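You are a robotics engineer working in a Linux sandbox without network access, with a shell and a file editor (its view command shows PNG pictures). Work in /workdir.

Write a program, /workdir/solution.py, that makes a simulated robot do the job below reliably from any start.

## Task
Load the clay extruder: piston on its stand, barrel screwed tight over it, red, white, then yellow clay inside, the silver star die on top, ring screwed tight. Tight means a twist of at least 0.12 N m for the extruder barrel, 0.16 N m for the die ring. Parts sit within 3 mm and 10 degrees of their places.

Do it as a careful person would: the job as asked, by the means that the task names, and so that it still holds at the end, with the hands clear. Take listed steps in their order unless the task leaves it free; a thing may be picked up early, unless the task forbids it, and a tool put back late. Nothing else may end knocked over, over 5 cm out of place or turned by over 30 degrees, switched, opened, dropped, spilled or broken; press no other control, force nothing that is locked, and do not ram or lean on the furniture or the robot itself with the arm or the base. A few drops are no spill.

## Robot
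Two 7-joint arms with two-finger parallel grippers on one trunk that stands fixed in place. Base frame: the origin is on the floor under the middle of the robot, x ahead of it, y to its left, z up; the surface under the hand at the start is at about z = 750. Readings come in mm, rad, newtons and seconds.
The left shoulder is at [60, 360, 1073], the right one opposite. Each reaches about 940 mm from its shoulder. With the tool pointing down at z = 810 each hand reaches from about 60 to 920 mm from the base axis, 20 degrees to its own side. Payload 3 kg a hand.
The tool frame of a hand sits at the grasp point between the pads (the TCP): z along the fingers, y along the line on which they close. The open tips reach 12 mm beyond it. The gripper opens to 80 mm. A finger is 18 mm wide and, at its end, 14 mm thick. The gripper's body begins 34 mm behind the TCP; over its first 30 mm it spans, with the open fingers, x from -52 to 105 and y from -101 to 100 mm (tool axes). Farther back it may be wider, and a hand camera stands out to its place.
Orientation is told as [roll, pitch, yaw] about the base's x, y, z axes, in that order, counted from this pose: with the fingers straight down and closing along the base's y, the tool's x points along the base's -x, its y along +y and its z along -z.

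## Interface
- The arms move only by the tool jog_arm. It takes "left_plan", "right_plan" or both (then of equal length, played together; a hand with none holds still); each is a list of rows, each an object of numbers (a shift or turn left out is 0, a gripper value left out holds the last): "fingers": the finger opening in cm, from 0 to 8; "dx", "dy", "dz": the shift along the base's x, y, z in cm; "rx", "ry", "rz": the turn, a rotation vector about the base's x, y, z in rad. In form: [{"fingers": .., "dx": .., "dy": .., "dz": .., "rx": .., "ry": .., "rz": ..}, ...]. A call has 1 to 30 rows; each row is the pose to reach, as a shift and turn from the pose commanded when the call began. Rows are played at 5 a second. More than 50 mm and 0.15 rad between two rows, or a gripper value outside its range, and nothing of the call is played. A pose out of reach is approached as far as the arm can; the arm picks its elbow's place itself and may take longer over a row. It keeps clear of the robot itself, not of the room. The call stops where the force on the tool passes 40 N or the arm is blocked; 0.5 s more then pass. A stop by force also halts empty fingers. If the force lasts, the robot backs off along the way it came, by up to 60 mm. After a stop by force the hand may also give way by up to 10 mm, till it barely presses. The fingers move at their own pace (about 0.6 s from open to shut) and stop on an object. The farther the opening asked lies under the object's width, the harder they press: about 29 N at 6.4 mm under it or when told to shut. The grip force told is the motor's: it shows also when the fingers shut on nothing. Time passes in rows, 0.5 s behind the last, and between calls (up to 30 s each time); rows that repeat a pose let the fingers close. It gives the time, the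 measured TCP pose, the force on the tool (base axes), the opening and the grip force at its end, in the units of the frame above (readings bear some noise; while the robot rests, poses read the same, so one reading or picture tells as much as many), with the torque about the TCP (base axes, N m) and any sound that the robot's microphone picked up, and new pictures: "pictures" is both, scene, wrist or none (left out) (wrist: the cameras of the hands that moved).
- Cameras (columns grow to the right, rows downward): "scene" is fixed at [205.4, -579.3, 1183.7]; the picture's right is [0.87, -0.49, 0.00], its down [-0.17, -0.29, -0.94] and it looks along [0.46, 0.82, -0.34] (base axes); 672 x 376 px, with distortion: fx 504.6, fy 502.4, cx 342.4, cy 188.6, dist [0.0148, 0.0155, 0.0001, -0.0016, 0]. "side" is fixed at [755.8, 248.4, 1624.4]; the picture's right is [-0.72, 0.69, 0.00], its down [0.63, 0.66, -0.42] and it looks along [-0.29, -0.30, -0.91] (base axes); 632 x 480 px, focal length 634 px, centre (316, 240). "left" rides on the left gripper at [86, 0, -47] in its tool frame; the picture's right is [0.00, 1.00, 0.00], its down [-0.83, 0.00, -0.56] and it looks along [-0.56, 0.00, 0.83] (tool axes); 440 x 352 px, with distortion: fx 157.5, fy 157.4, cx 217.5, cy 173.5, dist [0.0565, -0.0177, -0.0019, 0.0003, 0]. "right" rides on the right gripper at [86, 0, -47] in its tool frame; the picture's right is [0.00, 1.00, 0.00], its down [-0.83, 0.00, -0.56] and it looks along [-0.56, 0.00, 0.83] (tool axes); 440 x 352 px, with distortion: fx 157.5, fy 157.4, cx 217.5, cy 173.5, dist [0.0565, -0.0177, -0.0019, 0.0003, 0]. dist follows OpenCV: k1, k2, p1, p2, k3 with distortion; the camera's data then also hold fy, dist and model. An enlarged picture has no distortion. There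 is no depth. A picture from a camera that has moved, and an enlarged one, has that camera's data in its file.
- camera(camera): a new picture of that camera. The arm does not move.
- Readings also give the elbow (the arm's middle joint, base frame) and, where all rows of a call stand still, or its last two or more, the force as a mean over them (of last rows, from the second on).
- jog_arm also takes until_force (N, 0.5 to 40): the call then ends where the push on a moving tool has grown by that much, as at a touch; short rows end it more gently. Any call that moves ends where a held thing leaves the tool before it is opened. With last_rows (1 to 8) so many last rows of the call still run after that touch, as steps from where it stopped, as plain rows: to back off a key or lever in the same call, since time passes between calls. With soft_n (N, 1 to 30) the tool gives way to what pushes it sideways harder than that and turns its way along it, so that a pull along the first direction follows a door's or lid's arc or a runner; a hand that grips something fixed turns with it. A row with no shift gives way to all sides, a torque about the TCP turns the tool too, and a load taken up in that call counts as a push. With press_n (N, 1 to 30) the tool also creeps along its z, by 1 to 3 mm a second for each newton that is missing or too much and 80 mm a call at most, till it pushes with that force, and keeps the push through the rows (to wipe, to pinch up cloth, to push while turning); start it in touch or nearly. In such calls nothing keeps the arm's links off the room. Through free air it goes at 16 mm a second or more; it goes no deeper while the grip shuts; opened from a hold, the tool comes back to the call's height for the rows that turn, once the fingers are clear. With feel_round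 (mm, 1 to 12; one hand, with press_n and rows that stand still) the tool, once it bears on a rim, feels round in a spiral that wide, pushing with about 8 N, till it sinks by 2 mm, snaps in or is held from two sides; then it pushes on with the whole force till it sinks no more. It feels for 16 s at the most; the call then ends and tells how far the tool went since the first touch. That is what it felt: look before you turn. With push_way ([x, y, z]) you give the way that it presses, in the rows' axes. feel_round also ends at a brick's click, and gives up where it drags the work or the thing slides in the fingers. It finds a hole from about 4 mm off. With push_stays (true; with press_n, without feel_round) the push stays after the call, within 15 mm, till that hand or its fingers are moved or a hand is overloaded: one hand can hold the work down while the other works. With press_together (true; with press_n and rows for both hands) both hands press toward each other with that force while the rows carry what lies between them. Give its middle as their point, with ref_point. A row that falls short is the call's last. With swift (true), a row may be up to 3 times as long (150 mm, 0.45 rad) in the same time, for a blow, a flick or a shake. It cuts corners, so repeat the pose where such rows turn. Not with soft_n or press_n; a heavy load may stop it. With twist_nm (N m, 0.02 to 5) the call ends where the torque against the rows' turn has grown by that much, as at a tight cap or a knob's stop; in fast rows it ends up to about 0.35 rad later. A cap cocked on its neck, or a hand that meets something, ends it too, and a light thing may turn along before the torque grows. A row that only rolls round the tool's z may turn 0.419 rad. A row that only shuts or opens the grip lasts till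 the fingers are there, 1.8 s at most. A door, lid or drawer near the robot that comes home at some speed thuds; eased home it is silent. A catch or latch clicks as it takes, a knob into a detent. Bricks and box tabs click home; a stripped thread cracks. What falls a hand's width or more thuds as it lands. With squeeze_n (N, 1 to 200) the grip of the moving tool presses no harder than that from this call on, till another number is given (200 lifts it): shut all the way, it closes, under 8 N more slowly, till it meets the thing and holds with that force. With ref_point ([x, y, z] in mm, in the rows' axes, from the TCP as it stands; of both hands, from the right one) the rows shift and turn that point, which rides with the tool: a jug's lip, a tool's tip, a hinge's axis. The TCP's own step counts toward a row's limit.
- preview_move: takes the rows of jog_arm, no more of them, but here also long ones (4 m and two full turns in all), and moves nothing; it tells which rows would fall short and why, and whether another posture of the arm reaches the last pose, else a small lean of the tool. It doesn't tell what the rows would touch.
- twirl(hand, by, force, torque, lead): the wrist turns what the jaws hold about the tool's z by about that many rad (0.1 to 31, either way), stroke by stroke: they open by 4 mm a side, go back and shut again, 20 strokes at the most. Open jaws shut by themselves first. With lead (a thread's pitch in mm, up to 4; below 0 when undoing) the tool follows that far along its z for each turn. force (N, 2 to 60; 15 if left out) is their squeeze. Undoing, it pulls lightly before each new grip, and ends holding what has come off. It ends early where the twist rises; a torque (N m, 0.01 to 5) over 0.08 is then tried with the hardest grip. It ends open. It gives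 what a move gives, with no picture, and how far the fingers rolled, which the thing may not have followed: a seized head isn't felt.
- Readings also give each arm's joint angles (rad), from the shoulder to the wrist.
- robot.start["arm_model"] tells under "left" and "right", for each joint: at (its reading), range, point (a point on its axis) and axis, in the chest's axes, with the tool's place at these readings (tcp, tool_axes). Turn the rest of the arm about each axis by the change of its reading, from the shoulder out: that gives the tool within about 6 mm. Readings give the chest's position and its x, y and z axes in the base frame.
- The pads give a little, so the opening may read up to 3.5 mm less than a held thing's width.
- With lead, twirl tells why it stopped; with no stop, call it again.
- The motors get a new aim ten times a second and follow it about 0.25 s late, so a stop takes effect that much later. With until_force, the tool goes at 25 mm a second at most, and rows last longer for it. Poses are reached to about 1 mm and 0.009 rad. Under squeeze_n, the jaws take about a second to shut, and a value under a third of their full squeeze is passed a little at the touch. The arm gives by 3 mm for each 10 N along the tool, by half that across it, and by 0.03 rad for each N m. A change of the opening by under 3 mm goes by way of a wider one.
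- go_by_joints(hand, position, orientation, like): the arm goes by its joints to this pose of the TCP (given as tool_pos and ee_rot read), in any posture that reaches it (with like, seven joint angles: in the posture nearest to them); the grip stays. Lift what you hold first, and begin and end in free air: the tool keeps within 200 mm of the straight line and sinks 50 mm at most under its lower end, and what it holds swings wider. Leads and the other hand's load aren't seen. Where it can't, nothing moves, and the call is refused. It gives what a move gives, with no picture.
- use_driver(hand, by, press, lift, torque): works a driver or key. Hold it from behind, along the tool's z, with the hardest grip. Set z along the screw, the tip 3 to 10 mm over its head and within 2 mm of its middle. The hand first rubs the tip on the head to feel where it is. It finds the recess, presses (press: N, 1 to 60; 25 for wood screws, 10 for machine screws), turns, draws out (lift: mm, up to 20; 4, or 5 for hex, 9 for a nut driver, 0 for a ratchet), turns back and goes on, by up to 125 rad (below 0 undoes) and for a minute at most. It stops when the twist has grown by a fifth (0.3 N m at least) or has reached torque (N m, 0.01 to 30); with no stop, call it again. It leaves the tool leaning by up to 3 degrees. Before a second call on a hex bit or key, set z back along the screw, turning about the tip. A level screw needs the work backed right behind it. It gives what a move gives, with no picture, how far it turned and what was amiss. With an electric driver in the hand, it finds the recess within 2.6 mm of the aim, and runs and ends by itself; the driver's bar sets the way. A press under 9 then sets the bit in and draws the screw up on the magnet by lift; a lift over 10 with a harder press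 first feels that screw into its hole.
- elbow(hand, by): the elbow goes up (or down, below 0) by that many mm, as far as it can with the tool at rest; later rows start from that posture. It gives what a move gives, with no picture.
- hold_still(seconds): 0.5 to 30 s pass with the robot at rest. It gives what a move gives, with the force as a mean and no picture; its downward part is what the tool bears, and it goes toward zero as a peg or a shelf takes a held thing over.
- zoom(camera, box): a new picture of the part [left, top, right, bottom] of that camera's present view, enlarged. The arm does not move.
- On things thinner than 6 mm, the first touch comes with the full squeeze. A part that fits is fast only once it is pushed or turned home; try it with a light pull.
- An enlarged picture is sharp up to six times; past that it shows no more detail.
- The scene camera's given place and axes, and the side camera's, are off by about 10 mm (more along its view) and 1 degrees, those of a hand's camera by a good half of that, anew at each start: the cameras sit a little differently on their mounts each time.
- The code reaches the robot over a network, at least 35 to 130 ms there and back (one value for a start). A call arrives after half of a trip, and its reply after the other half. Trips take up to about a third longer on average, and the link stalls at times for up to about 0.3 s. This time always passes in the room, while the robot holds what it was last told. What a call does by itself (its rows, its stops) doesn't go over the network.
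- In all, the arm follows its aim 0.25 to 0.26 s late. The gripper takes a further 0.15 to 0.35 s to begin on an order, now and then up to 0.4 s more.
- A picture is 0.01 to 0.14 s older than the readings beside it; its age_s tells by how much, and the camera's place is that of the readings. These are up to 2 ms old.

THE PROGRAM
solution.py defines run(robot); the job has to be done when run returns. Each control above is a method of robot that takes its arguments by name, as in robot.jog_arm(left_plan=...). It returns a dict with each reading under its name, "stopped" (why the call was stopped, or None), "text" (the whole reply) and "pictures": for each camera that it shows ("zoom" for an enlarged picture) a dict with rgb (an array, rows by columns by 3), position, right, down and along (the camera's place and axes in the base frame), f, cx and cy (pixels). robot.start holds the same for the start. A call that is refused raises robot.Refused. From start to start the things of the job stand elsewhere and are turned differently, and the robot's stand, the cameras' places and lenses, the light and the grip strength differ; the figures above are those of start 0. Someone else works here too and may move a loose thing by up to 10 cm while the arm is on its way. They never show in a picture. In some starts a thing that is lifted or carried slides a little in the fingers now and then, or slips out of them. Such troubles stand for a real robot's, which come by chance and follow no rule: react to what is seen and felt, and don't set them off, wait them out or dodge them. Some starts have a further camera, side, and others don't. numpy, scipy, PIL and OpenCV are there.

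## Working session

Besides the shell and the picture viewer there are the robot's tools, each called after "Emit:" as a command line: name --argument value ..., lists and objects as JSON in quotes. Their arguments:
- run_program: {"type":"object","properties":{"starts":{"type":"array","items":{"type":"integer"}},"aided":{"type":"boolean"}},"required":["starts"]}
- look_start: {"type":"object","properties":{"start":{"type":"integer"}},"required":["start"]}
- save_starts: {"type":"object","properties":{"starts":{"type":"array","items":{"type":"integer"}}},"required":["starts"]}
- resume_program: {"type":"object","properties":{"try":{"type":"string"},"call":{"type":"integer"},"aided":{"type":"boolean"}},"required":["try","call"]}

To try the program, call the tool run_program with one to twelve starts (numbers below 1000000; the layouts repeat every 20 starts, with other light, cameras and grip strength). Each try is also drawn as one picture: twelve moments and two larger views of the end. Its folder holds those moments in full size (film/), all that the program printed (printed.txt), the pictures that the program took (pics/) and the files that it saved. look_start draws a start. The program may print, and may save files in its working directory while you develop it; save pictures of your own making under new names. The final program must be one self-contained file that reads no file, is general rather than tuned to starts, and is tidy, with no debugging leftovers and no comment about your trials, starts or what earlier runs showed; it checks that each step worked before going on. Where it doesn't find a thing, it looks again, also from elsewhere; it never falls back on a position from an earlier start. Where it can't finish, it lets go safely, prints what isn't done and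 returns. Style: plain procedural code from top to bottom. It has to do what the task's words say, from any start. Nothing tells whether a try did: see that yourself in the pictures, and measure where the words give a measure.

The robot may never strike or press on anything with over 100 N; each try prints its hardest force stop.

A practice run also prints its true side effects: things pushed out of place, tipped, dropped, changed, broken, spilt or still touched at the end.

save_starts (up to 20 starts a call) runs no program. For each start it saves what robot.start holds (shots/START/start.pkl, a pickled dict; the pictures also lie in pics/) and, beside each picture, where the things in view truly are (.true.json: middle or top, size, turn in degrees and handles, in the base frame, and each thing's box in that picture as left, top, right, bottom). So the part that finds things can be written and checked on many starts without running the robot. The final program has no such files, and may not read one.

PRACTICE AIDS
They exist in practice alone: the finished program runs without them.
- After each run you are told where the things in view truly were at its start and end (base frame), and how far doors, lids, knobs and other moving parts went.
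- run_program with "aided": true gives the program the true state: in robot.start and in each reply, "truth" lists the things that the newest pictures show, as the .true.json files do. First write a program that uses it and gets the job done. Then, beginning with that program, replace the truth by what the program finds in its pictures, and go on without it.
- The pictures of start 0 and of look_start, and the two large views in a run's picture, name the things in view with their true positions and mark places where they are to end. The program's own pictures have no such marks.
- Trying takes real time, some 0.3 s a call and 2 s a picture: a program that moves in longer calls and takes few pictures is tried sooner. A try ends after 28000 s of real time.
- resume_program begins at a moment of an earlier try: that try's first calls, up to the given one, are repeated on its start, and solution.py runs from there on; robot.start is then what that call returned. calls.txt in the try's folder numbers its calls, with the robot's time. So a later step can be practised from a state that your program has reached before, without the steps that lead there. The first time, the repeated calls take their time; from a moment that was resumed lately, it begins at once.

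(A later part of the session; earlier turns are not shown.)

```bash
cd /workdir/dev; cat src/c_fit.py
```

```text
# ---------------------------------------------------------------- pictures and outlines

def make_view(hand, picture, tcp, tool):
    """A hand camera's picture with its colour gradients and the pose it was taken from."""
    smooth = cv2.GaussianBlur(np.log(picture['rgb'].astype(np.float32) + 20), (0, 0), 1.0)
    return dict(hand=hand, tcp=tcp, tool=tool, smooth=smooth, f=picture['f'],
                centre=np.array([picture['cx'], picture['cy']]),
                slopes=[cv2.Sobel(smooth, cv2.CV_32F, *order) / 8 for order in ((1, 0), (0, 1))])


def camera_of(view):
    at, axes = mounts[view['hand']]
    return view['tcp'] + view['tool'] @ at, view['tool'] @ axes


def project(view, points):
    eye, axes = camera_of(view)
    rays = (points - eye) @ axes
    return view['centre'] + view['f'] * rays[..., :2] / np.maximum(rays[..., 2:], 1)


def in_picture(view, pixels):
    height, width = view['smooth'].shape[:2]
    return np.all((pixels > 2) & (pixels < [width - 3, height - 3]), axis=-1)


def sample(image, pixels):
    """The image's values at a two-dimensional array of pixel positions."""
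    return cv2.remap(image, pixels.astype(np.float32), None, cv2.INTER_LINEAR)


def circle(radius, height, count):
    angles = np.linspace(0, 2 * np.pi, count, endpoint=False)
    return np.column_stack([radius * np.cos(angles), radius * np.sin(angles), np.full(count, height)])


def on_axis(pose, height):
    return pose[0] + pose[1][:, 2] * height


def tilt_of(pose):
    return np.arccos(np.clip(pose[1][2, 2], -1, 1))


def lowest_point(shape, pose):
    """The height of a shape's lowest point."""
    edges = [*shape['rims'], (0, 0), (0, shape['height'])]
    return min(on_axis(pose, height)[2] - radius * np.sin(tilt_of(pose)) for radius, height in edges)


def resting(shape, spot, tilt, heading):
    """The pose of a thing that rests with its middle over the spot, tilted toward the heading."""
    axes = Rot.from_euler('yz', [tilt, heading]).as_matrix()
    foot = spot - axes[:, 2] * shape['height'] / 2
    return foot + UP * (spot[2] - lowest_point(shape, (foot, axes))), axes


def postures(shape):
    """The tilts and headings in which a part can rest."""
    return [(tilt, heading) for tilt in (0, *shape['tilts'])
            for heading in np.radians(np.arange(0, 360, 360 if tilt in (0, ON_HEAD) else 12))]


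def unhidden(points, eye, bodies):
    """Which points the eye sees past the bodies, each given as (shape, pose)."""
    seen = np.ones(len(points), bool)
    for shape, (foot, axes) in bodies:
        start, ray = (points - foot) @ axes, (eye - points) @ axes + 1e-9
        nearest = -np.sum(start[:, :2] * ray[:, :2], 1) / np.sum(ray[:, :2] ** 2, 1)
        for radius, low, high in shape['walls']:
            ends = (np.array([[low + 0.15], [high - 0.15]]) - start[:, 2]) / ray[:, 2]
            first, last = np.maximum(ends.min(0), 0), np.minimum(ends.max(0), 1)
            passing = start[:, :2] + np.clip(nearest, first, last)[:, None] * ray[:, :2]
            seen &= (last <= first) | (np.hypot(*passing.T) > radius - 0.4)
    return seen


def outline(view, shape, pose, others=()):
    """The visible edge points of a shape, their pixels and the edge normals in the picture."""
    foot, axes = pose
    eye = camera_of(view)[0]
    points = [circle(radius, height, int(5 * radius)) for radius, height in shape['rims']]
    tangents = [np.cross(UP, rim) / np.hypot(*rim[0, :2]) for rim in points]
    x, y, _ = (eye - foot) @ axes
    for radius, low, high in shape['walls']:
        if np.hypot(x, y) > 1.3 * radius and high - low > 4:
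            heights = np.linspace(low + 1, high - 1, int(0.7 * (high - low)))
            for angle in np.arctan2(y, x) + np.array([1, -1]) * np.arccos(radius / np.hypot(x, y)):
                points.append(radius * np.array([np.cos(angle), np.sin(angle), 0]) + np.outer(heights, UP))
                tangents.append(np.tile(UP, (len(heights), 1)))
    points, tangents = foot + np.vstack(points) @ axes.T, np.vstack(tangents) @ axes.T
    pixels = project(view, points)
    along = project(view, points + 0.1 * tangents) - pixels
    normals = along[:, ::-1] * [1, -1] / (np.linalg.norm(along, axis=1)[:, None] + 1e-9)
    seen = in_picture(view, pixels) & unhidden(points, eye, [(shape, pose), *others])
    return points[seen], pixels[seen], normals[seen]


def slopes_at(view, pixels, normals):
    """Gradient strength across and along the outline, at several pixels for each of its points."""
    right, down = (sample(slope, pixels) for slope in view['slopes'])
    a, b = normals[:, None, :1], normals[:, None, 1:]
    return np.linalg.norm(right * a + down * b, axis=-1), np.linalg.norm(down * a - right * b, axis=-1)


def best_shift(view, pixels, normals, reach):
    """The shift, by up to reach pixels, that lays the outline best on the picture's edges."""
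    steps = np.linspace(-reach, reach, 2 * int(min(reach / 1.3, 30)) + 3)
    shifts = np.stack(np.meshgrid(steps, steps), -1).reshape(-1, 2)
    across, along = slopes_at(view, pixels[::2, None] + shifts, normals[::2])
    support = (across ** 2 - along ** 2) / (across ** 2 + along ** 2 + 0.05 ** 2)
    return shifts[support.mean(0).argmax()]


def nearest_edges(view, pixels, normals, reach):
    """For each outline point, how many pixels off the nearest strong edge lies, and its weight."""
    steps = np.arange(-2 * reach - 1, 2 * reach + 1.1, 0.5)
    across, along = slopes_at(view, pixels[:, None] + steps[:, None] * normals[:, None], normals)
    before, middle, after = across[:, :-4], across[:, 2:-2], across[:, 4:]
    peaks = (middle >= across[:, 1:-3]) & (middle > across[:, 3:-1]) & (middle > 1.5 * along[:, 2:-2])
    merit = peaks * middle * np.exp(-0.5 * (steps[2:-2] / reach) ** 2)
    best = np.arange(len(pixels)), merit.argmax(1)
    bend = np.minimum(before[best] - 2 * middle[best] + after[best], -1e-6)
    misses = steps[2:-2][best[1]] + np.clip(0.5 * (before[best] - after[best]) / bend, -0.5, 0.5)
    return misses, np.tanh(merit[best] / 0.04)


def fit(views, shape, pose, spread, search, others=(), calibrate=False):
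    """Move a shape until its outline lies on the edges in the views.

    spread tells how far the pose may be off (sideways, in height, in tilt), search how far to
    look for it. With calibrate, the camera's mount is adjusted too. Returns the pose and the
    share of the outline that is borne out by edges.
    """
    foot, axes = np.array(pose[0], float), pose[1]
    free = [3, 3, 3, 0.03, 0.03, 0.03] if calibrate else [1e-6] * 6
    stiffness = np.maximum([spread[0], spread[0], spread[1], spread[2], spread[2], *free], 1e-6) ** -2.0
    moved = np.zeros(11)
    for turn, reach in enumerate((3, 3, 3, 2, 1.5, 1.5)):
        pivot = foot + axes[:, 2] * min(shape['grip'], shape['height'])
        rows, misses, weights = [], [], []
        for view in views:
            points, pixels, normals = outline(view, shape, (foot, axes), others)
            if len(points) < 20:
                continue
            eye, camera = camera_of(view)
            rays = (points - eye) @ camera
            shift = np.zeros(2)
            if turn < 1 + calibrate:
                shift = best_shift(view, pixels, normals, search * view['f'] / rays[:, 2].mean())
            miss, weight = nearest_edges(view, pixels + shift, normals, reach)
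            pull = np.column_stack([normals, -np.sum(normals * rays[:, :2], 1) / rays[:, 2]])
            pull *= view['f'] / rays[:, 2:]
            push = pull @ camera.T
            rows.append(np.hstack([push, np.cross(points - pivot, push) @ axes[:, :2], -pull, np.cross(pull, rays)]))
            misses.append(miss + normals @ shift)
            weights.append(weight)
        if not rows:
            return pose, 0.0
        rows, misses, weights = np.vstack(rows), np.concatenate(misses), np.concatenate(weights)
        step = np.zeros(11)
        for scale in (100 if turn < 1 + calibrate else 3, 2, 1, 0.7):
            trust = weights / (1 + ((misses - rows @ step) / scale) ** 2) / 4
            step = np.linalg.solve(rows.T * trust @ rows + np.diag(stiffness),
                                   rows.T * trust @ misses - stiffness * moved)
        moved += step
        tilt = Rot.from_rotvec(axes[:, :2] @ step[3:5]).as_matrix()
        foot, axes = pivot + step[:3] + tilt @ (foot - pivot), tilt @ axes
        if calibrate:
            at, camera = mounts[views[0]['hand']]
            mounts[views[0]['hand']] = at + camera @ step[5:8], camera @ Rot.from_rotvec(step[8:]).as_matrix()
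    return (foot, axes), float(np.mean(weights * (np.abs(misses - rows @ step) < 1.5)))
```

```bash
cd /workdir/dev; cat src/d_find.py
```

```text
# ---------------------------------------------------------------- finding things

def look(hand, point=None, size=None):
    """An enlarged picture, about size mm high, round the point; without one, the whole view."""
    lens, (tcp, tool), (at, axes) = state['lenses'][hand], measured(hand), mounts[hand]
    limits = np.array(lens['rgb'].shape[1::-1])
    middle, half = limits / 2, limits / 2
    if point is not None:
        ray = (point - tcp - tool @ at) @ tool @ axes
        middle = np.array([lens['cx'], lens['cy']]) + lens['f'] * ray[:2] / ray[2]
        share = size * lens['f'] * np.linalg.norm(ray) / ray[2] ** 2 / limits[1]
        half = limits / 2 * np.clip(share, 1 / 6, 1)
        middle = np.clip(middle, half, limits - half)
    box = [int(value) for value in (*(middle - half), *(middle + half))]
    return make_view(hand, call('zoom', camera=hand, box=box)['pictures']['zoom'], tcp, tool)


def ramp(values, low, high):
    return np.clip((values - low) / (high - low), 0, 1)


def colour_map(view, colour):
    """How well each pixel has the colour, from 0 to 1. The board's wood sets the brightness."""
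    if 'colours' not in view:
        red, green, blue = cv2.split(view['smooth'])
        warm, yellow = red - green, green - blue
        wood = (np.abs(warm - 0.16) < 0.09) & (np.abs(yellow - 0.27) < 0.09)
        light = green - np.median(green[wood] if wood.mean() > 0.03 else green)
        plain = ramp(np.maximum(np.abs(warm), np.abs(yellow)), 0.2, 0.13)
        view['colours'] = dict(
            teal=ramp(warm, -0.1, -0.4) * ramp(yellow, -0.35, -0.15),
            red=ramp(warm, 0.35, 0.6) * ramp(yellow, -0.25, -0.12),
            yellow=ramp(yellow, 0.45, 0.7), dark=ramp(light, -0.15, -0.55),
            white=plain * ramp(light, 0.05, 0.25), grey=plain * ramp(light, -0.55, -0.35),
            black=plain * ramp(light, -0.3, -0.45))
    return view['colours'][colour]


def colour_match(view, shape, pose, others=()):
    """How well the picture has the shape's colours where the pose puts them."""
    matches = []
    for radius, height, colour in shape['paint']:
        points = pose[0] + circle(radius, height, 24) @ pose[1].T
        pixels = project(view, points)
        facing = unhidden(points, camera_of(view)[0], [(shape, pose)])
        seen = facing & in_picture(view, pixels) & unhidden(points, camera_of(view)[0], others)
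        if facing.any():
            values = sample(colour_map(view, colour), pixels[None])[0] * seen
            matches.append(np.percentile(values[facing], 60))
    return float(np.mean(matches))


def recognise(views, shape, pose, spread, others=()):
    """Fit a thing near a pose. Returns how sure that is, from 0 to 1, and where it is."""
    pose, share = fit(views, shape, pose, spread, spread[0], others)
    return share * np.mean([colour_match(view, shape, pose, others) for view in views]), pose


def examine(views, shape, spot, others=()):
    """Like recognise, for a part that may rest in any posture at about this spot."""
    spread = 12 + shape['height'] / 3, 8, 0.2
    results = [recognise(views, shape, resting(shape, spot, *posture), spread, others) for posture in postures(shape)]
    score, pose = max(results, key=lambda result: result[0])
    upright = recognise(views, shape, (pose[0], UPRIGHT), (3, 3, 0), others)
    return upright if tilt_of(pose) < 0.2 and upright[0] > score - 0.08 else (score, pose)


def table_grid(centre, height, reach):
    """Points 2 mm apart on a level plane."""
    xs, ys = (np.arange(-span, span + 1, 2.0) for span in reach)
    return np.stack(np.meshgrid(centre[0] + xs, centre[1] + ys, [height]), -1)[:, :, 0]


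def seen_on(view, image, grid, blur):
    """The image as it lies on the grid's plane, blurred by so many mm."""
    return cv2.GaussianBlur(sample(image, project(view, grid)), (0, 0), blur / 2)


def peaks(response, grid, count, least):
    tops = (response == cv2.dilate(response, np.ones((11, 11)))) & (response > least)
    return grid[tops][np.argsort(-response[tops])[:count]]


def edge_directions(view):
    """The products of the picture's gradients, levelled so that faint edges count too."""
    if 'directions' not in view:
        right, down = view['slopes']
        products = np.dstack([(right * right).sum(2), (right * down).sum(2), (down * down).sum(2)])
        view['directions'] = products / (products[..., :1] + products[..., 2:] + 0.06 ** 2)
    return view['directions']


def board_grid():
    return table_grid(world['stand'], board_height(), (230, 340))


def likeness(view, shape, height):
    """How much each point of the board's grid shows the shape's colour, that high, with edges all round."""
    levels = [board_grid() + UP * height * share for share in (0.4, 0.7, 1)]
    fill = np.mean([seen_on(view, colour_map(view, shape['paint'][0][2]), level, 6) for level in levels], 0)
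    xx, xy, yy = cv2.split(seen_on(view, edge_directions(view), levels[-1], 9))
    return fill * np.sqrt(np.abs(xx * yy - xy ** 2))


def board_height():
    return world['stand'][2] - COLLAR_HEIGHT


def assembly():
    """The stand with the parts fitted so far, as one shape with its foot at the collar's top."""
    whole = dict(STAND)
    for part in (PARTS[name] for name in world['fitted']):
        seat = part['seat']
        whole['rims'] = whole['rims'] + [(radius, seat + z) for radius, z in part['rims']]
        whole['walls'] = whole['walls'] + [(radius, seat + low, seat + high) for radius, low, high in part['walls']]
        whole['paint'] = whole['paint'] + [(radius, seat + z, colour) for radius, z, colour in part['paint']]
        whole['height'] = max(whole['height'], seat + part['height'])
    return whole


def stand_body():
    return assembly(), (world['stand'], UPRIGHT)


def sight(views, names):
    """All that looks like one of the named things standing upright: (score, name, view's number, pose)."""
    found = []
    for name in names:
        for number, view in enumerate(views):
            for spot in peaks(likeness(view, THINGS[name], THINGS[name]['height']), board_grid(), 5, 0.008):
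                score, pose = recognise([view], THINGS[name], (spot, UPRIGHT), (9, 0, 0), [stand_body()])
                found += [(score, name, number, pose)] * bool(score > 0.2)
    return sorted(found, key=lambda sighting: -sighting[0])


def identify(sightings):
    """Give each thing the place that suits it best, no two the same. Returns the poses by name."""
    names, places, scores, poses = list(THINGS), [], {}, {}
    for score, name, number, pose in sightings:
        near = [index for index, place in enumerate(places) if np.linalg.norm(place - pose[0]) < 14]
        if not near:
            places.append(pose[0])
        key = names.index(name), near[0] if near else len(places) - 1
        scores.setdefault(key, {}).setdefault(number, score)
        poses.setdefault(key, pose)
    table = np.zeros((len(names), len(places)))
    for key, by_view in scores.items():
        table[key] = sum(score ** 4 for score in by_view.values())
    return {names[row]: poses[row, column] for row, column in zip(*linear_sum_assignment(-table))
            if table[row, column] > 0.4 ** 4}


def plate_turn(views):
    """The bearing of the stand's column from its axis, by the outline of the black foot plate."""
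    def frame(margin):
        corners = np.array([[-40, -55], [50, -55], [50, 55], [-40, 55]])
        corners = corners + margin * np.sign(corners)
        edge = np.vstack([np.linspace(corners[side - 1], corners[side], 20) for side in range(4)])
        return np.column_stack([edge, np.full(len(edge), 8 - COLLAR_HEIGHT)])
    turns = np.radians(np.arange(-180, 180, 2))
    rotations = Rot.from_euler('z', turns).as_matrix().transpose(0, 2, 1)
    merit = sum(sign * sample(colour_map(view, 'black'), project(view, world['stand'] + frame(margin) @ rotations))
                for view in views for margin, sign in ((-4, 1), (4, -1)))
    return turns[merit.mean(1).argmax()]


def pose_for_view(hand, point, offset, turn, pitch=0.0):
    """Go where the point lies at the offset in the tool frame, turned from the arm's bearing."""
    pose = dict(yaw=from_shoulder(hand, point)[1] + turn * SIDES[hand], lean=np.array([0, pitch, 0]))
    return point - attitude(pose).apply(TOOL_DOWN @ offset), pose['yaw'], pose['lean']


def find_stand():
    """Find the teal collar over the black plate, from where the hands are and then from elsewhere."""
    for spot in (None, (600, 150), (450, 300), (700, 350)):
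        for hand, side in SIDES.items():
            if spot:
                make_room(hand)
                travel(hand, np.array([spot[0], spot[1] * side, TABLE_HEIGHT + 300]), 0.0)
            view = look(hand)
            grid = table_grid((650, 0), world['stand'][2], (400, 600))
            response = seen_on(view, colour_map(view, 'teal'), grid - UP * 8, 10)
            response *= seen_on(view, colour_map(view, 'black'), grid - UP * (COLLAR_HEIGHT - 10), 25) ** 2
            for place in peaks(response, grid, 2, 0.03):
                if confirm_stand(place):
                    return
    raise Setback('the stand is not to be seen')


def confirm_stand(place):
    """Look from nearby whether the stand is at about this place, and note where exactly."""
    hand = nearer_hand(place)
    make_room(hand)
    top = place + UP * assembly()['height']
    travel(hand, *pose_for_view(hand, top, (60, 0, 100), -1.75))
    view = look(hand, top - UP * 15, 130)
    pose, share = fit([view], assembly(), (place, UPRIGHT), (30, 2, 0), 35)
    if share < 0.45 or colour_match(view, assembly(), pose) < 0.4:
        return False
    world['stand'] = at_height(pose[0], place[2])
    return True


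def calibrate(hand, height_spread):
    """Find how the camera sits on the hand, and the collar's place, from views all round the collar."""
    make_room(hand)
    for _ in range(3):
        views = []
        for offset, turn, pitch in (((86, 0, 75), -1.75, 0), ((0, 0, 45), -1.75, 0), ((0, 70, 60), 0, 0),
                                    ((0, -60, 70), 0, -0.4), ((0, 0, 45), 1.3, 0)):
            pos, yaw, lean = pose_for_view(hand, world['stand'], offset, turn, pitch)
            (move(hand, dict(pos=pos, yaw=yaw, lean=lean)) if views else travel(hand, pos, yaw, lean))
            views.append(look(hand, world['stand'], 75))
        mounts[hand] = CAMERA_AT, CAMERA_AXES
        pose, share = fit(views, STAND, (world['stand'], UPRIGHT), (10, height_spread, 0), 14, calibrate=True)
        if share > 0.55 and all(fit([view], STAND, pose, (0, 0, 0), 0)[1] > 0.4 for view in views):
            world['stand'] = pose[0]
            return
        mounts[hand] = CAMERA_AT, CAMERA_AXES
        find_stand()
    raise Setback('the views of the stand do not agree')


def survey(shift=(0, 0)):
    """Map the upright loose things from both sides of the stand. Returns the views and the sightings."""
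    middle, views = at_height(world['stand'], board_height()), []
    for hand in sorted(SIDES, key=lambda hand: abs(aims[hand]['pos'][1])):
        make_room(hand)
        travel(hand, middle + [shift[0] - 50, (shift[1] + 125) * SIDES[hand], 235], 0.0)
        views += [look(hand, middle + [-25, across * SIDES[hand], 0], 280) for across in (150, -30)]
    sightings = sight(views, [name for name in THINGS if name not in world['fitted']])
    world['loose'], world['turn'] = identify(sightings), plate_turn(views)
    spots = [world['stand']] + [pose[0] for pose in world['loose'].values()]
    world.setdefault('area', (np.min(spots, 0)[:2], np.max(spots, 0)[:2]))
    return views, sightings


def likely_spots(views, name):
    """Where the part may lie: where it seems to stand, then where its colour shows and nothing else stands."""
    part, loose = PARTS[name], world['loose']
    responses = [likeness(view, part, min(part['height'], part['girth'])) for view in views]
    response = np.sqrt(np.maximum(*responses[:2]) * np.maximum(*responses[2:])) + 0.1 * np.max(responses, 0)
    known = [world['stand']] + [pose[0] for pose in loose.values()]
    spots = [spot for spot in peaks(response, board_grid(), 12, 0.002)
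             if np.linalg.norm((known - spot)[:, :2], axis=1).min() > 18]
    return [loose[other][0] for other in [name] if other in loose] + spots[:3] + [
        loose[other][0] for other in look_alikes(name) if other in loose]


def look_alikes(name):
    colour = THINGS[name]['paint'][0][2]
    return [other for other, shape in THINGS.items()
            if other != name and other not in world['fitted'] and shape['paint'][0][2] == colour]


def study(name, spot):
    """Look at a spot from three sides. Returns the pose of the part if that is what lies there."""
    hand, part = nearer_hand(spot), PARTS[name]
    make_room(hand)
    views = []
    for offset in ((-50, 0, 220), (40, 110 * SIDES[hand], 220), (86, 0, 220)):
        travel(hand, *pose_for_view(hand, spot, offset, -1.75))
        views.append(look(hand, spot + 10 * UP, 110 + part['height']))
    score, pose = examine(views, part, spot, [stand_body()])
    middle = at_height(on_axis(pose, part['height'] / 2), lowest_point(part, pose))
    rivals = [recognise(views, THINGS[other], (middle, UPRIGHT), (20, 0, 0), [stand_body()])
              for other in look_alikes(name)]
    overlapping = [rival for rival, (foot, _) in rivals if np.linalg.norm(foot - middle) < 18]
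    return pose if score > max([0.45, *overlapping]) else None


def search(name):
    """Find a part wherever and however it lies, looking from more places while it is missing."""
    for shift in ((0, 0), (-70, 90), (50, -70)):
        views, sightings = survey(shift)
        for spot in likely_spots(views, name):
            pose = study(name, spot) if from_shoulder(nearer_hand(spot), spot)[0] < REACH else None
            if pose:
                middle = on_axis(pose, PARTS[name]['height'] / 2)
                rest = [seen for seen in sightings if seen[1] != name and np.hypot(*(seen[3][0] - middle)[:2]) > 14]
                world['loose'] = {**identify(rest), name: pose}
                return
    raise Setback(f'the {name} is not to be seen')
```

```bash
cd /workdir/dev; sed -n 1,260p src/e_work.py
```

```text
# ---------------------------------------------------------------- picking up

def block(xs, ys, zs):
    """Points about 8 mm apart that fill a box."""
    steps = [np.linspace(low, high, int((high - low) / 8) + 2) for low, high in (xs, ys, zs)]
    return np.stack(np.meshgrid(*steps), -1).reshape(-1, 3)


def skin(shape, pose):
    """Points on a shape's walls."""
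    rings = [circle(radius, height, 16) for radius, low, high in shape['walls']
             for height in np.linspace(low, high, int((high - low) / 10) + 2)]
    return pose[0] + np.vstack(rings) @ pose[1].T


def obstacles(name):
    """Points on the stand (plate, column, crank, extruder) and on all loose things but the named one."""
    frame = [block((-40, 50), (-55, 55), (8, 11)), block((-12, 50), (-12, 12), (11, COLLAR_HEIGHT)),
             block((-39, -27), (-6, 6), (11, 46))]
    frame = Rot.from_euler('z', world['turn']).apply(np.vstack(frame)) + at_height(world['stand'], board_height())
    loose = [skin(THINGS[other], pose) for other, pose in world['loose'].items() if other != name]
    return np.vstack([frame, skin(*stand_body()), *loose])


def surroundings(name, spot):
    """The obstacles near a spot, with a layer for whatever lies behind and beside the parts' area."""
    low, high = world['area']
    layer = table_grid(spot, board_height() + 16, (160, 160))[::8, ::8].reshape(-1, 3)
    outside = (layer[:, 0] > high[0] + 40) | (layer[:, 1] < low[1] - 60) | (layer[:, 1] > high[1] + 60)
    points = np.vstack([obstacles(name), layer[outside & (np.linalg.norm(layer - spot, axis=1) > 60)]])
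    reach = np.where(points[:, 2] > board_height() + 60, 400, 170)
    return points[np.linalg.norm((points - spot)[:, :2], axis=1) < reach]


def hand_boxes(hand, opening):
    """The hand as boxes in its tool frame: x, y and z from and to, and the gap that is comfortable."""
    half, side = opening / 2, SIDES[hand]
    return np.array([
        (-9.5, 9.5, -half - 14, half + 14, -8, 12.5, 8),        # fingertips
        (-12, 12, -half - 27, half + 27, -34, -8, 8),           # fingers
        (-26, 26, -102, 102, -135, -34, 16),                    # body
        (-56, 0, -19, 19, -110, -40, 16),                       # box at the back
        (0, 114, -19, 19, -110, -44, 16),                       # camera
        (-45, 45, -20, 20, -200, -105, 16),                     # wrist
        (-37, 37, *sorted((-40 * side, 62 * side)), -200, -105, 16),
        (-30, 30, *sorted((0, 97 * side)), -200, -118, 16),
        (-90, 90, -90, 90, -360, -200, 16)])


def clearance(hand, pose, opening, points):
    """The least gap between the hand and the points, as a share of what is comfortable."""
    boxes, tool = hand_boxes(hand, opening), attitude(pose).as_matrix() @ TOOL_DOWN
    local = ((points - pose['pos']) @ tool)[:, None]
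    beyond = np.maximum(boxes[:, 0:6:2] - local, local - boxes[:, 1:6:2])
    gaps = np.linalg.norm(np.maximum(beyond, 0), axis=2) + np.minimum(beyond.max(2), 0)
    return (gaps / boxes[:, 6]).min(initial=1.0)


def hand_drop(hand, pitch):
    """How far under the TCP the hand's lowest corner is when it leans by this pitch."""
    boxes = hand_boxes(hand, 0)
    return (np.max(-boxes[:, :2] * np.sin(pitch), 1) + boxes[:, 5] * np.cos(pitch)).max()


def is_upright(pose):
    return tilt_of(pose) < 0.08


def width_along(part, pose, direction):
    """How wide the part is for fingers that close in this direction."""
    if is_upright(pose):
        return part['girth']
    return part['height'] if abs(pose[1][:, 2] @ direction) > 0.7 else 2 * max(part['rims'])[0]


def righting(hand, part, hold):
    """How best to put a held part down: the hand's pitch, the TCP's height, and the quarter turns then left to do."""
    choices = []
    for pitch in np.arange(-26, 27) * 0.05:
        tool = Rot.from_euler('y', pitch).as_matrix() @ TOOL_DOWN
        pose = tool @ hold[0], tool @ hold[1]
        hang, drop = -lowest_point(part, pose), hand_drop(hand, pitch)
        tilt = tilt_of(pose) if ON_HEAD in part['tilts'] else min(tilt_of(pose), np.pi - tilt_of(pose))
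        turns = round(tilt / ON_SIDE)
        askew = abs(tilt - turns * ON_SIDE)
        if drop < hang + 1 and askew < np.arctan2(part['girth'], part['height']) - 0.15 or pitch == 0:
            choices.append((turns + askew, pitch, max(hang + 0.5, drop + 3)))
    left, pitch, height = min(choices)
    return pitch, height, left


def grasp_pose(hand, part, pose, yaw, pitch, waist):
    """The hand's pose that has the part between the pads, with the hand clear of the ground."""
    grasp = dict(yaw=yaw, lean=np.array([0, pitch, 0]))
    if is_upright(pose):
        return dict(grasp, pos=on_axis(pose, part['grip'] + 5 * abs(pitch)))
    tool = attitude(grasp).as_matrix() @ TOOL_DOWN
    point = on_axis(pose, waist)
    ground = lowest_point(part, pose)
    if np.linalg.norm((point - world['stand'])[:2]) < 20 and ground > world['stand'][2] - 10:
        ground = world['stand'][2] + assembly()['height']
    height = max(point[2], ground + hand_drop(hand, pitch) + 2, pose[0][2] - 18)
    return dict(grasp, pos=point + tool[:, 2] * (height - point[2]) / tool[2, 2])


def ways_to_take(hand, part, pose):
    """The yaws, pitches and places on a part's axis at which the fingers meet it squarely."""
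    low, high = yaw_range(hand, pose[0])
    yaws = np.arange(low, high, 0.1)
    if np.sin(tilt_of(pose)) > 0.12:
        by_its_ends = part['height'] < 20 and abs(tilt_of(pose) - ON_SIDE) < 0.15
        yaws = np.arctan2(pose[1][1, 2], pose[1][0, 2]) + np.pi * np.arange(-2, 2.1, 0.5 if by_its_ends else 1)
    waists = part['waists'][:1 if is_upright(pose) else None]
    return [(yaw, pitch, waist) for pitch in (-0.42, -0.2, 0, 0.2, 0.4, 0.6) for waist in waists
            for yaw in yaws if low <= yaw <= high]


def plan_grasp(name):
    """The hand and the way to take the part with the most room to spare and the least ado."""
    part, pose, choices = PARTS[name], world['loose'][name], []
    points, own = surroundings(name, on_axis(pose, part['height'] / 2)), skin(part, pose)
    for hand in SIDES:
        for yaw, pitch, waist in ways_to_take(hand, part, pose):
            grasp = grasp_pose(hand, part, pose, yaw, pitch, waist)
            tool = attitude(grasp).as_matrix() @ TOOL_DOWN
            room = clearance(hand, grasp, width_along(part, pose, tool[:, 1]) + 10, points)
            if room < 0.1 or clearance(hand, grasp, 200, own) < 0.1:
                continue
            effort = strain(hand, grasp) + strain(hand, dict(pos=world['stand'], yaw=0, lean=np.zeros(3)))
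            effort += from_shoulder(hand, pose[0])[0] / 1000 + 0.03 * abs(yaw - working_yaw(hand))
            effort += 0.3 * sum(other == hand and abs(turn - yaw) < 0.5 for other, turn in world['tried'])
            if is_upright(pose):
                effort += 2 * abs(pitch)
            else:
                effort += 1.5 * righting(hand, part, ((pose[0] - grasp['pos']) @ tool, tool.T @ pose[1]))[2]
            choices.append((room - effort, hand, (yaw, pitch, waist)))
    if not choices:
        raise Setback(f'there is no room for the hand at the {name}')
    _, hand, way = max(choices)
    world['tried'].append((hand, way[0]))
    return hand, way


def check_neighbours(hand, name):
    """From above the part: the things around it must still be where they were seen."""
    spot = world['loose'][name][0]
    view = look(hand, spot, 220)
    bodies = {other: (THINGS[other], pose) for other, pose in world['loose'].items()}
    for other, (shape, pose) in bodies.items():
        around = [stand_body()] + [body for key, body in bodies.items() if key != other]
        rim = on_axis(pose, shape['height']) + circle(15, 0, 8)
        in_sight = in_picture(view, project(view, rim)).all() and unhidden(rim, camera_of(view)[0], around).all()
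        if other != name and in_sight and np.linalg.norm(pose[0] - spot) < 120:
            if recognise([view], shape, pose, (3, 0, 0), around)[0] < 0.15:
                raise Setback(f'the {other} has been moved')


def look_at(hand, part, pose):
    return look(hand, on_axis(pose, part['height'] / 2), max(1.25 * part['height'], 2 * part['girth'], 48))


def measure_closely(hand, name):
    """The pose of an upright part under the hand. It must not look more like another, or itself upside down."""
    part, before = PARTS[name], world['loose'][name]
    views = [look_at(hand, part, before)]
    score, pose = recognise(views, part, before, (10, 5, 0), [stand_body()])
    rivals = [(THINGS[other], before) for other in look_alikes(name)]
    rivals += [(part, resting(part, before[0], ON_HEAD, 0))] * (ON_HEAD in part['tilts'])
    if score < max([0.5] + [recognise(views, *rival, (10, 0, 0), [stand_body()])[0] for rival in rivals]):
        raise Setback(f'the {name} is not as it was seen')
    return pose


def approach(hand, name, grasp, opening):
    """Bring the open hand close over the part, slowly where it is among taller things."""
    pose = world['loose'][name]
    make_room(hand)
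    if elbow_has_strayed(hand):
        park(hand)
    close = max(pose[0][2], on_axis(pose, PARTS[name]['height'])[2], grasp['pos'][2] - 3) + 28
    high = max(safe_height(), board_height() + 150, close + 20)
    travel(hand, at_height(grasp['pos'], high), grasp['yaw'], grasp['lean'], fingers=opening)
    check_neighbours(hand, name)
    tallest = board_height() + max(THINGS[other]['height'] for other in world['loose'])
    move(hand, dict(pos=at_height(grasp['pos'], max(close, tallest + 20))))
    if close < tallest + 20:
        move(hand, dict(pos=at_height(grasp['pos'], close)), step=5, until_force=6)


def check_holding(hand, width):
    opening = state['now'][hand + '_width']
    if not width - 4.5 < opening < width + 1.5:
        raise Setback(f'the fingers are {opening} mm apart')


def in_tool_frame(hand, pose):
    tcp, tool = measured(hand)
    return (pose[0] - tcp) @ tool, tool.T @ pose[1]


def in_base_frame(hand, pose):
    tcp, tool = measured(hand)
    return tcp + tool @ pose[0], tool @ pose[1]


def pick(name):
    """Take hold of the part. Returns the hand."""
    part, pose = PARTS[name], world['loose'][name]
    hand, way = plan_grasp(name)
    grasp = grasp_pose(hand, part, pose, *way)
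    width = width_along(part, pose, attitude(grasp).apply([0, 1, 0]))
    approach(hand, name, grasp, width + 10)
    if is_upright(pose):
        pose = measure_closely(hand, name)
    gap = lowest_point(part, pose) - board_height()
    if abs(gap) < 2.5:
        pose = pose[0] - UP * gap, pose[1]
    pos = grasp_pose(hand, part, pose, *way)['pos']
    if attempt(hand, dict(pos=at_height(pos, aims[hand]['pos'][2] - 8)), dict(pos=pos), step=5, until_force=6):
        if aims[hand]['pos'][2] > pos[2] + 6:
            raise Setback(f'the fingers meet something on their way to the {name}')
        move(hand, dict(pos=aims[hand]['pos'] + UP))
    move(hand, fingers=0, rest=2, squeeze_n=part['squeeze'])
    check_holding(hand, width)
    if is_upright(pose):
        pose, share = fit([look_at(hand, part, pose)], part, pose, (3, 0, 0), 2)
        if share < 0.4:
            raise Setback(f'the {name} does not sit well between the fingers')
    world['held'], world['hold'] = name, in_tool_frame(hand, pose)
    return hand


def let_go(hand):
    world['held'] = None
    move(hand, fingers=min(state['now'][hand + '_width'] + 11, 80), rest=2)


def set_down(hand):
    """Put the held part on a free spot, as near to upright as the hand can lean there."""
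    name = world['held']
    pitch, height, _ = righting(hand, PARTS[name], world['hold'])
    low, high = world['area']
    spots = table_grid((low + high) / 2, board_height() + height, (high - low) / 2 - 10)
    choices = []
    for spot in spots[::8, ::8].reshape(-1, 3):
        points = surroundings(name, spot)
        space = np.linalg.norm((points - spot)[:, :2], axis=1).min(initial=100)
        apart = np.linalg.norm((spot - world['stand'])[:2])
        for yaw in np.arange(*yaw_range(hand, spot), 0.3) if space > 35 else ():
            pose = dict(pos=spot, yaw=yaw, lean=np.array([0, pitch, 0]))
            room = clearance(hand, pose, state['now'][hand + '_width'] + 11, points)
            if room > 0.3:
                effort = strain(hand, pose) + from_shoulder(hand, spot)[0] / 1000
                choices.append((room + space / 100 + min(apart, 140) / 200 - effort, pose))
    if not choices:
        raise Setback(f'there is no room to put the {name} down')
    pose = max(choices, key=lambda choice: choice[0])[1]
    travel(hand, pose['pos'] + 15 * UP, pose['yaw'], pose['lean'])
```

```bash
cd /workdir/dev; sed -n 260,520p src/e_work.py; cat debug.py; cat x.py
```

```text
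    travel(hand, pose['pos'] + 15 * UP, pose['yaw'], pose['lean'])
    attempt(hand, dict(pos=pose['pos']), step=3, until_force=4)
    let_go(hand)
    move(hand, dict(pos=at_height(pose['pos'], safe_height())), rest=0)


# ---------------------------------------------------------------- putting in place

def check_hold(hand, others=()):
    """Look at the held part and note how far it has slid between the fingers. Returns its foot."""
    part = PARTS[world['held']]
    check_holding(hand, part['girth'])
    pose = in_base_frame(hand, world['hold'])
    view = look_at(hand, part, pose)
    share = fit([view], part, pose, (0.15, 0.15, 0), 0, others)[1]
    slid, slid_share = fit([view], part, pose, (0.15, 5, 0), 8, others)
    if slid_share > share + 0.08:
        pose, share = slid, slid_share
        world['hold'] = in_tool_frame(hand, pose)
    if share < 0.3:
        raise Setback(f"the {world['held']} has turned between the fingers")
    return pose[0]


def holding_upright(foot, yaw):
    """The hand's pose that has the held part upright with its foot at this point."""
    axis = TOOL_DOWN @ world['hold'][1][:, 2]
    pose = dict(yaw=yaw, lean=np.cross(axis, UP) / np.sinc(np.arccos(min(axis[2], 1)) / np.pi))
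    return dict(pose, pos=foot - attitude(pose).apply(TOOL_DOWN @ world['hold'][0]))


def locate_stand(hand):
    """Measure the stand's axis by its top, past the part that hangs over it. Returns whether it is there."""
    shape, pose = stand_body()
    held = [(PARTS[world['held']], in_base_frame(hand, world['hold']))]
    view = look(hand, pose[0] + UP * (shape['height'] - 12), 60)
    pose, share = fit([view], shape, pose, (5, 0, 0), 8, held)
    if share > 0.45:
        world['stand'] = pose[0]
    return share > 0.45


def centre_over_stand(hand, height, yaw):
    """Bring the held part's foot onto the stand's axis at this height over the collar."""
    for nudge in range(4):
        foot = world['stand'] + UP * (height + 1.5 * (nudge % 2))
        move(hand, holding_upright(foot, yaw), step=10)
        miss = (in_base_frame(hand, world['hold'])[0] - foot) * [1, 1, 0]
        if np.linalg.norm(miss) < 0.55:
            return
        aims[hand]['pos'] = aims[hand]['pos'] + 0.6 * miss


def insert(hand, name):
    """Lower the held part onto or into the extruder; where it catches on a rim, look and aim again."""
    part, yaw, top = PARTS[name], working_yaw(hand), assembly()['height']
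    for trial in range(4):
        make_room(hand)
        travel(hand, **holding_upright(world['stand'] + UP * (top + 20), yaw))
        check_hold(hand)
        if not locate_stand(hand):
            find_stand()
            continue
        centre_over_stand(hand, top + 2, yaw)
        way = in_base_frame(hand, world['hold'])[0][2] - world['stand'][2] - part['rest']
        stopped = attempt(hand, dict(pos=aims[hand]['pos'] - UP * way), step=1.0, until_force=4)
        check_holding(hand, part['girth'])
        if 'clay' in name and not stopped:
            return
        entered = in_base_frame(hand, world['hold'])[0][2] - world['stand'][2] < top - 1.2
        if 'clay' not in name or entered or trial > 1:
            attempt(hand, rest=8, press_n=5)
        foot = check_hold(hand, [stand_body()])
        if foot[2] - world['stand'][2] < part['rest'] + part['slack']:
            world['stand'][:2] = foot[:2]
            return
        move(hand, dict(pos=aims[hand]['pos'] + UP * (world['stand'][2] + top + 20 - foot[2])), step=10)
    raise Setback(f'the {name} does not go in')


def turn_until(hand, yaw, roll, torque):
    """Turn the held part clockwise, pushing so that the stand stays put. Returns whether the torque stopped it."""
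    stopped = attempt(hand, dict(yaw=yaw), roll=roll, rest=0, press_n=10, twist_nm=torque)
    if stopped and 'torque' not in stopped:
        raise Setback(stopped)
    return bool(stopped)


def screw(hand, name):
    """Run the part down its thread in quick strokes; once it is snug, tighten it slowly."""
    part = PARTS[name]
    low, high = yaw_range(hand, world['stand'])
    centre = world['stand'] + UP * (part['seat'] + part['turning_grip'])
    if np.linalg.norm(aims[hand]['pos'] - centre) > 20:
        travel(hand, centre + 40 * UP, high, fingers=part['girth'] + 10)
    snug, margin = False, 0.14
    for _ in range(12):
        move(hand, dict(pos=centre, lean=np.zeros(3)), dict(yaw=high), step=10)
        move(hand, fingers=0, squeeze_n=200)
        check_holding(hand, part['girth'])
        if not snug:
            snug = turn_until(hand, low, 0.3, 0.08)
        elif turn_until(hand, high - 1.15, 0.04, part['twist'] + margin):
            let_go(hand)
            return
        else:
            snug, margin = False, 0.06
        let_go(hand)
    raise Setback(f'the {name} does not come tight')


def look_at_top(hand, name):
    """Two pictures of the extruder's top: from the side, and from straight above."""
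    part, views = PARTS[name], []
    top = world['stand'] + UP * max(assembly()['height'], part['seat'] + part['height'])
    make_room(hand)
    for offset in ((0, 0, 42), (86, 0, 42)):
        travel(hand, *pose_for_view(hand, top, offset, -1.75), fingers=60)
        views.append(look(hand, top - UP * 5, 64))
    return views


def height_over_seat(views, name):
    """How high over its seat the part stands, upright on the stand's axis; None if it doesn't."""
    part = PARTS[name]
    seat = world['stand'] + UP * part['seat']
    if 'clay' in name:
        pose, share = fit(views[1:], part, (seat, UPRIGHT), (2, 3, 0), 3)
        middle = project(views[1], on_axis(pose, part['height']) + circle(4, 0, 24))
        red, green, blue = np.median(sample(views[1]['smooth'], middle[None])[0], 0)
        inside = np.linalg.norm(np.subtract((red - green, green - blue), part['hue'])) < 0.3
        return 0.0 if inside and share > 0.5 and abs(pose[0][2] - seat[2]) < 7 else None
    pose, share = fit(views, part, (seat, UPRIGHT), (2, 4, 0.1), 7)
    if share * colour_match(views[1], part, pose) < 0.4 or tilt_of(pose) > 0.08:
        return None
    return pose[0][2] - seat[2] if np.linalg.norm((pose[0] - seat)[:2]) < 5 else None


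def confirm_seated(hand, name):
    views = look_at_top(hand, name)
    height = height_over_seat(views, name)
    if height is None or abs(height) > 1.8:
        raise Setback(f'the {name} is not on its seat')
    world['fitted'].append(name)
    world['stand'] = fit(views, *stand_body(), (3, 0, 0), 4)[0][0]


# ---------------------------------------------------------------- the job

def empty_hands():
    """Put down what is carried, and let go of anything else."""
    for hand in SIDES:
        aim_as_measured(hand)
        gripping = state['now'][hand + '_finger_force'] > 2
        if gripping and world['held'] and state['now'][hand + '_width'] > 5:
            if elbow_has_strayed(hand):
                park(hand)
            set_down(hand)
        elif gripping:
            let_go(hand)
    world['held'] = None


def take_stock(name):
    """Find out afresh where the part is. Returns whether it already rests in its place on the stand."""
    part = PARTS[name]
    empty_hands()
    views = look_at_top(nearer_hand(world['stand']), name)
    height = height_over_seat(views, name)
    if height is not None and -1.8 < height < part['rest'] - part['seat'] + 1.8:
        return True
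    score, pose = examine(views, part, world['stand'] + UP * (assembly()['height'] - 4))
    if score > 0.5:
        world['loose'][name] = pose
        return False
    if not confirm_stand(world['stand']):
        find_stand()
    search(name)
    return False


def load(name):
    """Fit one part, trying again after setbacks; one that has fallen over or is hard to get at is put right first."""
    world['tried'] = []
    for trial in range(10):
        try:
            hand = nearer_hand(world['stand'])
            if not (trial and take_stock(name)):
                if name not in world['loose']:
                    search(name)
                hand = pick(name)
                if not is_upright(world['loose'][name]) or np.linalg.norm(aims[hand]['lean']) > 0.3:
                    set_down(hand)
                    continue
                insert(hand, name)
                let_go(hand)
            world['loose'].pop(name, None)
            if 'twist' in PARTS[name]:
                screw(hand, name)
            confirm_seated(hand, name)
            return
        except Setback as reason:
            print(f'Setback with the {name}: {reason}')
    raise Setback(f'the {name} could not be fitted')


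def begin(robot):
    state.update(robot=robot, now=dict(robot.start), arms=robot.start['arm_model'], lenses=robot.start['pictures'])
    state['wrist_sign'] = {hand: state['arms'][hand]['axis'][6][2] for hand in SIDES}
    world.update(stand=np.array([0, 0, TABLE_HEIGHT + BOARD_THICKNESS + COLLAR_HEIGHT]),
                 loose={}, fitted=[], held=None)
    for hand in SIDES:
        mounts[hand] = CAMERA_AT, CAMERA_AXES
        aim_as_measured(hand)


def prepare():
    find_stand()
    first, second = sorted(SIDES, key=lambda hand: abs(aims[hand]['pos'][1]))
    calibrate(first, 10)
    calibrate(second, 0)
    survey()


def withdraw():
    """Leave nothing in the hands and take them clear."""
    for _ in range(3):
        try:
            empty_hands()
            for hand in SIDES:
                park(hand)
            return
        except Setback as reason:
            print(f'Setback while withdrawing: {reason}')


def run(robot):
    begin(robot)
    try:
        prepare()
        for name in PARTS:
            load(name)
        print('The extruder is loaded.')
    except Setback as reason:
        missing = ', '.join(name for name in PARTS if name not in world['fitted'])
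        print(f'Not done: {missing} ({reason}).')
    withdraw()


# ======== development only ========
import pickle as _pk, time as _time, copy as _copy, sys as _sys, traceback as _tb
np.set_printoptions(precision=2,suppress=True,linewidth=200)
_LOG=open('log.txt','w'); _VIEWS=[]; _SNAP={}; _N=[0]; _T0=_time.time(); _pr=print
def _log(*a): _pr(*a,file=_LOG); _LOG.flush()
def print(*a):
    _log('PRINT',*a)
    if not str(a[0]).startswith('INSPECT'): _pr(f"[{_N[0]} {state['now'].get('time_s')}]",*a)
def _where():
    f=_sys._getframe(2); names=[]
    while f:
        n=f.f_code.co_name
        if n not in('play','attempt','move','run','_run','<module>','_call','_look','_fit','<genexpr>','<listcomp>','load','fit_part','_wrapped') and f.f_globals is globals(): names.append(n)
        f=f.f_back
    return '<'.join(names[:3])
_call0=call
def _call(name,**kw):
    r=_call0(name,**kw); _N[0]+=1
    if name=='jog_arm':
        h='left' if 'left_plan' in kw else 'right'; n=state['now']
        opts={k:v for k,v in kw.items() if not k.endswith('_plan')}
        heard=[l[:160] for l in r['text'].split('\n') if 'heard' in l or 'out of reach' in l]
        _log(_N[0],n['time_s'],_where(),h[0].upper(),len(kw[h+'_plan']),kw[h+'_plan'][0].get('fingers',''),opts or '','pos',n[h+'_tool_pos'],'rot',n[h+'_ee_rot'],'F',r.get(h+'_mean force',n[h+'_force']),'M',n[h+'_moment'],'w',n[h+'_width'],n[h+'_finger_force'],'j',np.round(n[h+'_joint angles'],1).tolist(),(r['stopped'] or '')[:110],*heard)
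    elif name!='zoom': _log(_N[0],name,kw,r['text'][:300].replace('\n',' | '))
    return r
call=_call
_mv0=make_view
def make_view(hand,picture,tcp,tool):
    v=_mv0(hand,picture,tcp,tool); v['n']=_N[0]
    _VIEWS.append(dict(n=_N[0],hand=hand,tcp=tcp,tool=tool,where=_where(),png=cv2.imencode('.png',picture['rgb'])[1],pic={k:x for k,x in picture.items() if k!='rgb'},world=_copy.deepcopy(world),mounts=_copy.deepcopy(mounts),width=state['now'][hand+'_width'],truth=state['now'].get('truth'),fits=[]))
    return v
_fit0=fit
def _fit(views,shape,pose,spread,search,others=(),calibrate=False):
    p,q=_fit0(views,shape,pose,spread,search,others,calibrate); w=_where()
    if 'identify' not in w and 'sight' not in w and 'examine' not in w:
        _log('     fit',[v['n'] for v in views],w,'at',p[0],'d',p[0]-pose[0],'tilt',np.degrees(p[1][:2,2]),'q',round(q,2))
        if calibrate: m=mounts[views[0]['hand']]; _log('     mount',m[0],Rot.from_matrix(CAMERA_AXES.T@m[1]).as_rotvec()*1000)
        for v in views:
            for d in _VIEWS:
                if d['n']==v['n']: d['fits'].append((w,shape,p,list(others),q,_copy.deepcopy(mounts)))
    return p,q
fit=_fit
_id0=identify
def identify(*a,**k):
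    r=_id0(*a,**k); _log('     identify',{n:(p[0].round(1).tolist(),round(float(p[1][2,2]),2)) for n,p in r.items()}); return r
_ex0=examine
def examine(views,shape,spot,others=()):
    q,p=_ex0(views,shape,spot,others); _log('     examine',[v['n'] for v in views],'at',p[0],'axis',p[1][:,2],'q',round(q,2))
    for d in _VIEWS:
        if d['n'] in [v['n'] for v in views]: d['fits'].append(('examine',shape,p,list(others),q,_copy.deepcopy(mounts)))
    return q,p
_st0=study
def study(name,spot):
    p=_st0(name,spot); _log('     STUDY',name,spot.round(0),'->',None if p is None else (on_axis(p,PARTS[name]['height']/2).round(1),p[1][:,2])); return p
_hs0=height_over_seat
def height_over_seat(views,name):
    r=_hs0(views,name); _log('     SEAT',name,r); return r
_load0=load
def load(name):
    _SNAP[name]=dict(n=_N[0],world=_copy.deepcopy(world),mounts=_copy.deepcopy(mounts),aims=_copy.deepcopy(aims),state={k:v for k,v in state.items() if k not in('robot','now')},now={k:v for k,v in state['now'].items() if k!='pictures'})
    _log('======',name,'call',_N[0],'wall',round(_time.time()-_T0)); return _load0(name)
_run0=run
def run(robot):
    try: _run0(robot)
    except Exception: _pr(_tb.format_exc()); _log(_tb.format_exc())
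    finally:
        _log('wall',round(_time.time()-_T0)); _pk.dump(dict(views=_VIEWS,snap=_SNAP),open('debug.pkl','wb'))


def _truth(name):
    t=call('camera',camera='side' if 'side' in state['lenses'] else 'scene').get('truth') or []
    key={'piston':'piston','barrel':'barrel','star die':'star','ring':'ring'}.get(name,'slug')
    _log('TRUTH',[(x['name'],np.round(x['centre']).tolist()) for x in t if key in x['name']])

def _tip(hand,name,rng):
    pitch=rng.uniform(1.15,1.3) if name!='barrel' else rng.uniform(0.6,1.2)
    foot,axes=world['hold']
    tool=Rot.from_euler('y',pitch).as_matrix()@TOOL_DOWN
    hang,drop=-lowest_point(PARTS[name],(tool@foot,tool@axes)),hand_drop(hand,pitch)
    low,high=world['area']
    spots=table_grid((low+high)/2,board_height()+max(hang+2,drop+5)+rng.uniform(0,25),(high-low)/2-10)
    choices=[]
    for spot in spots[::12,::12].reshape(-1,3):
        points=surroundings(name,spot)
        space=np.linalg.norm((points-spot)[:,:2],axis=1).min(initial=100)
        for yaw in np.arange(*yaw_range(hand,spot),0.3) if space>35 else ():
            pose=dict(pos=spot,yaw=yaw,lean=np.array([0,pitch,0]))
            room=clearance(hand,pose,state['now'][hand+'_width']+11,points)
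            if room>0.3: choices.append((room+space/100-strain(hand,pose)+rng.uniform(0,0.3),pose))
    pose=max(choices,key=lambda c:c[0])[1]
    travel(hand,pose['pos'],pose['yaw'],pose['lean'])
    let_go(hand)
    move(hand,dict(pos=at_height(pose['pos'],safe_height()+20)))

def _run0(robot):
    rng=np.random.default_rng(int(abs(robot.start['left_tool_pos'][0])*10))
    begin(robot); prepare()
    names=['piston','barrel','ring',str(rng.choice(['red clay','white clay','yellow clay']))]
    rng.shuffle(names)
    for name in names[:4]:
        _SNAP[name]=dict(n=_N[0],state={k:v for k,v in state.items() if k not in('robot','now')})
        _log('======',name,'call',_N[0],'wall',round(_time.time()-_T0)); world['tried']=[]
        try:
            empty_hands()
            if name not in world['loose']: search(name)
            _tip(pick(name),name,rng)
        except Setback as e: print('tip failed',name,str(e)[:40])
        story=[]
        for trial in range(7):
            try:
                empty_hands(); _truth(name); search(name)
                story.append(round(float(np.degrees(tilt_of(world['loose'][name])))))
                hand=pick(name)
                if is_upright(world['loose'][name]) and np.linalg.norm(aims[hand]['lean'])<0.3:
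                    let_go(hand); move(hand,dict(pos=at_height(aims[hand]['pos'],safe_height()))); story.append('OK'); break
                set_down(hand)
            except Setback as e: story.append(f"{_N[0]}:"+str(e).replace(name,'').replace('the ','')[:32])
        print(name,story)
    withdraw()
```

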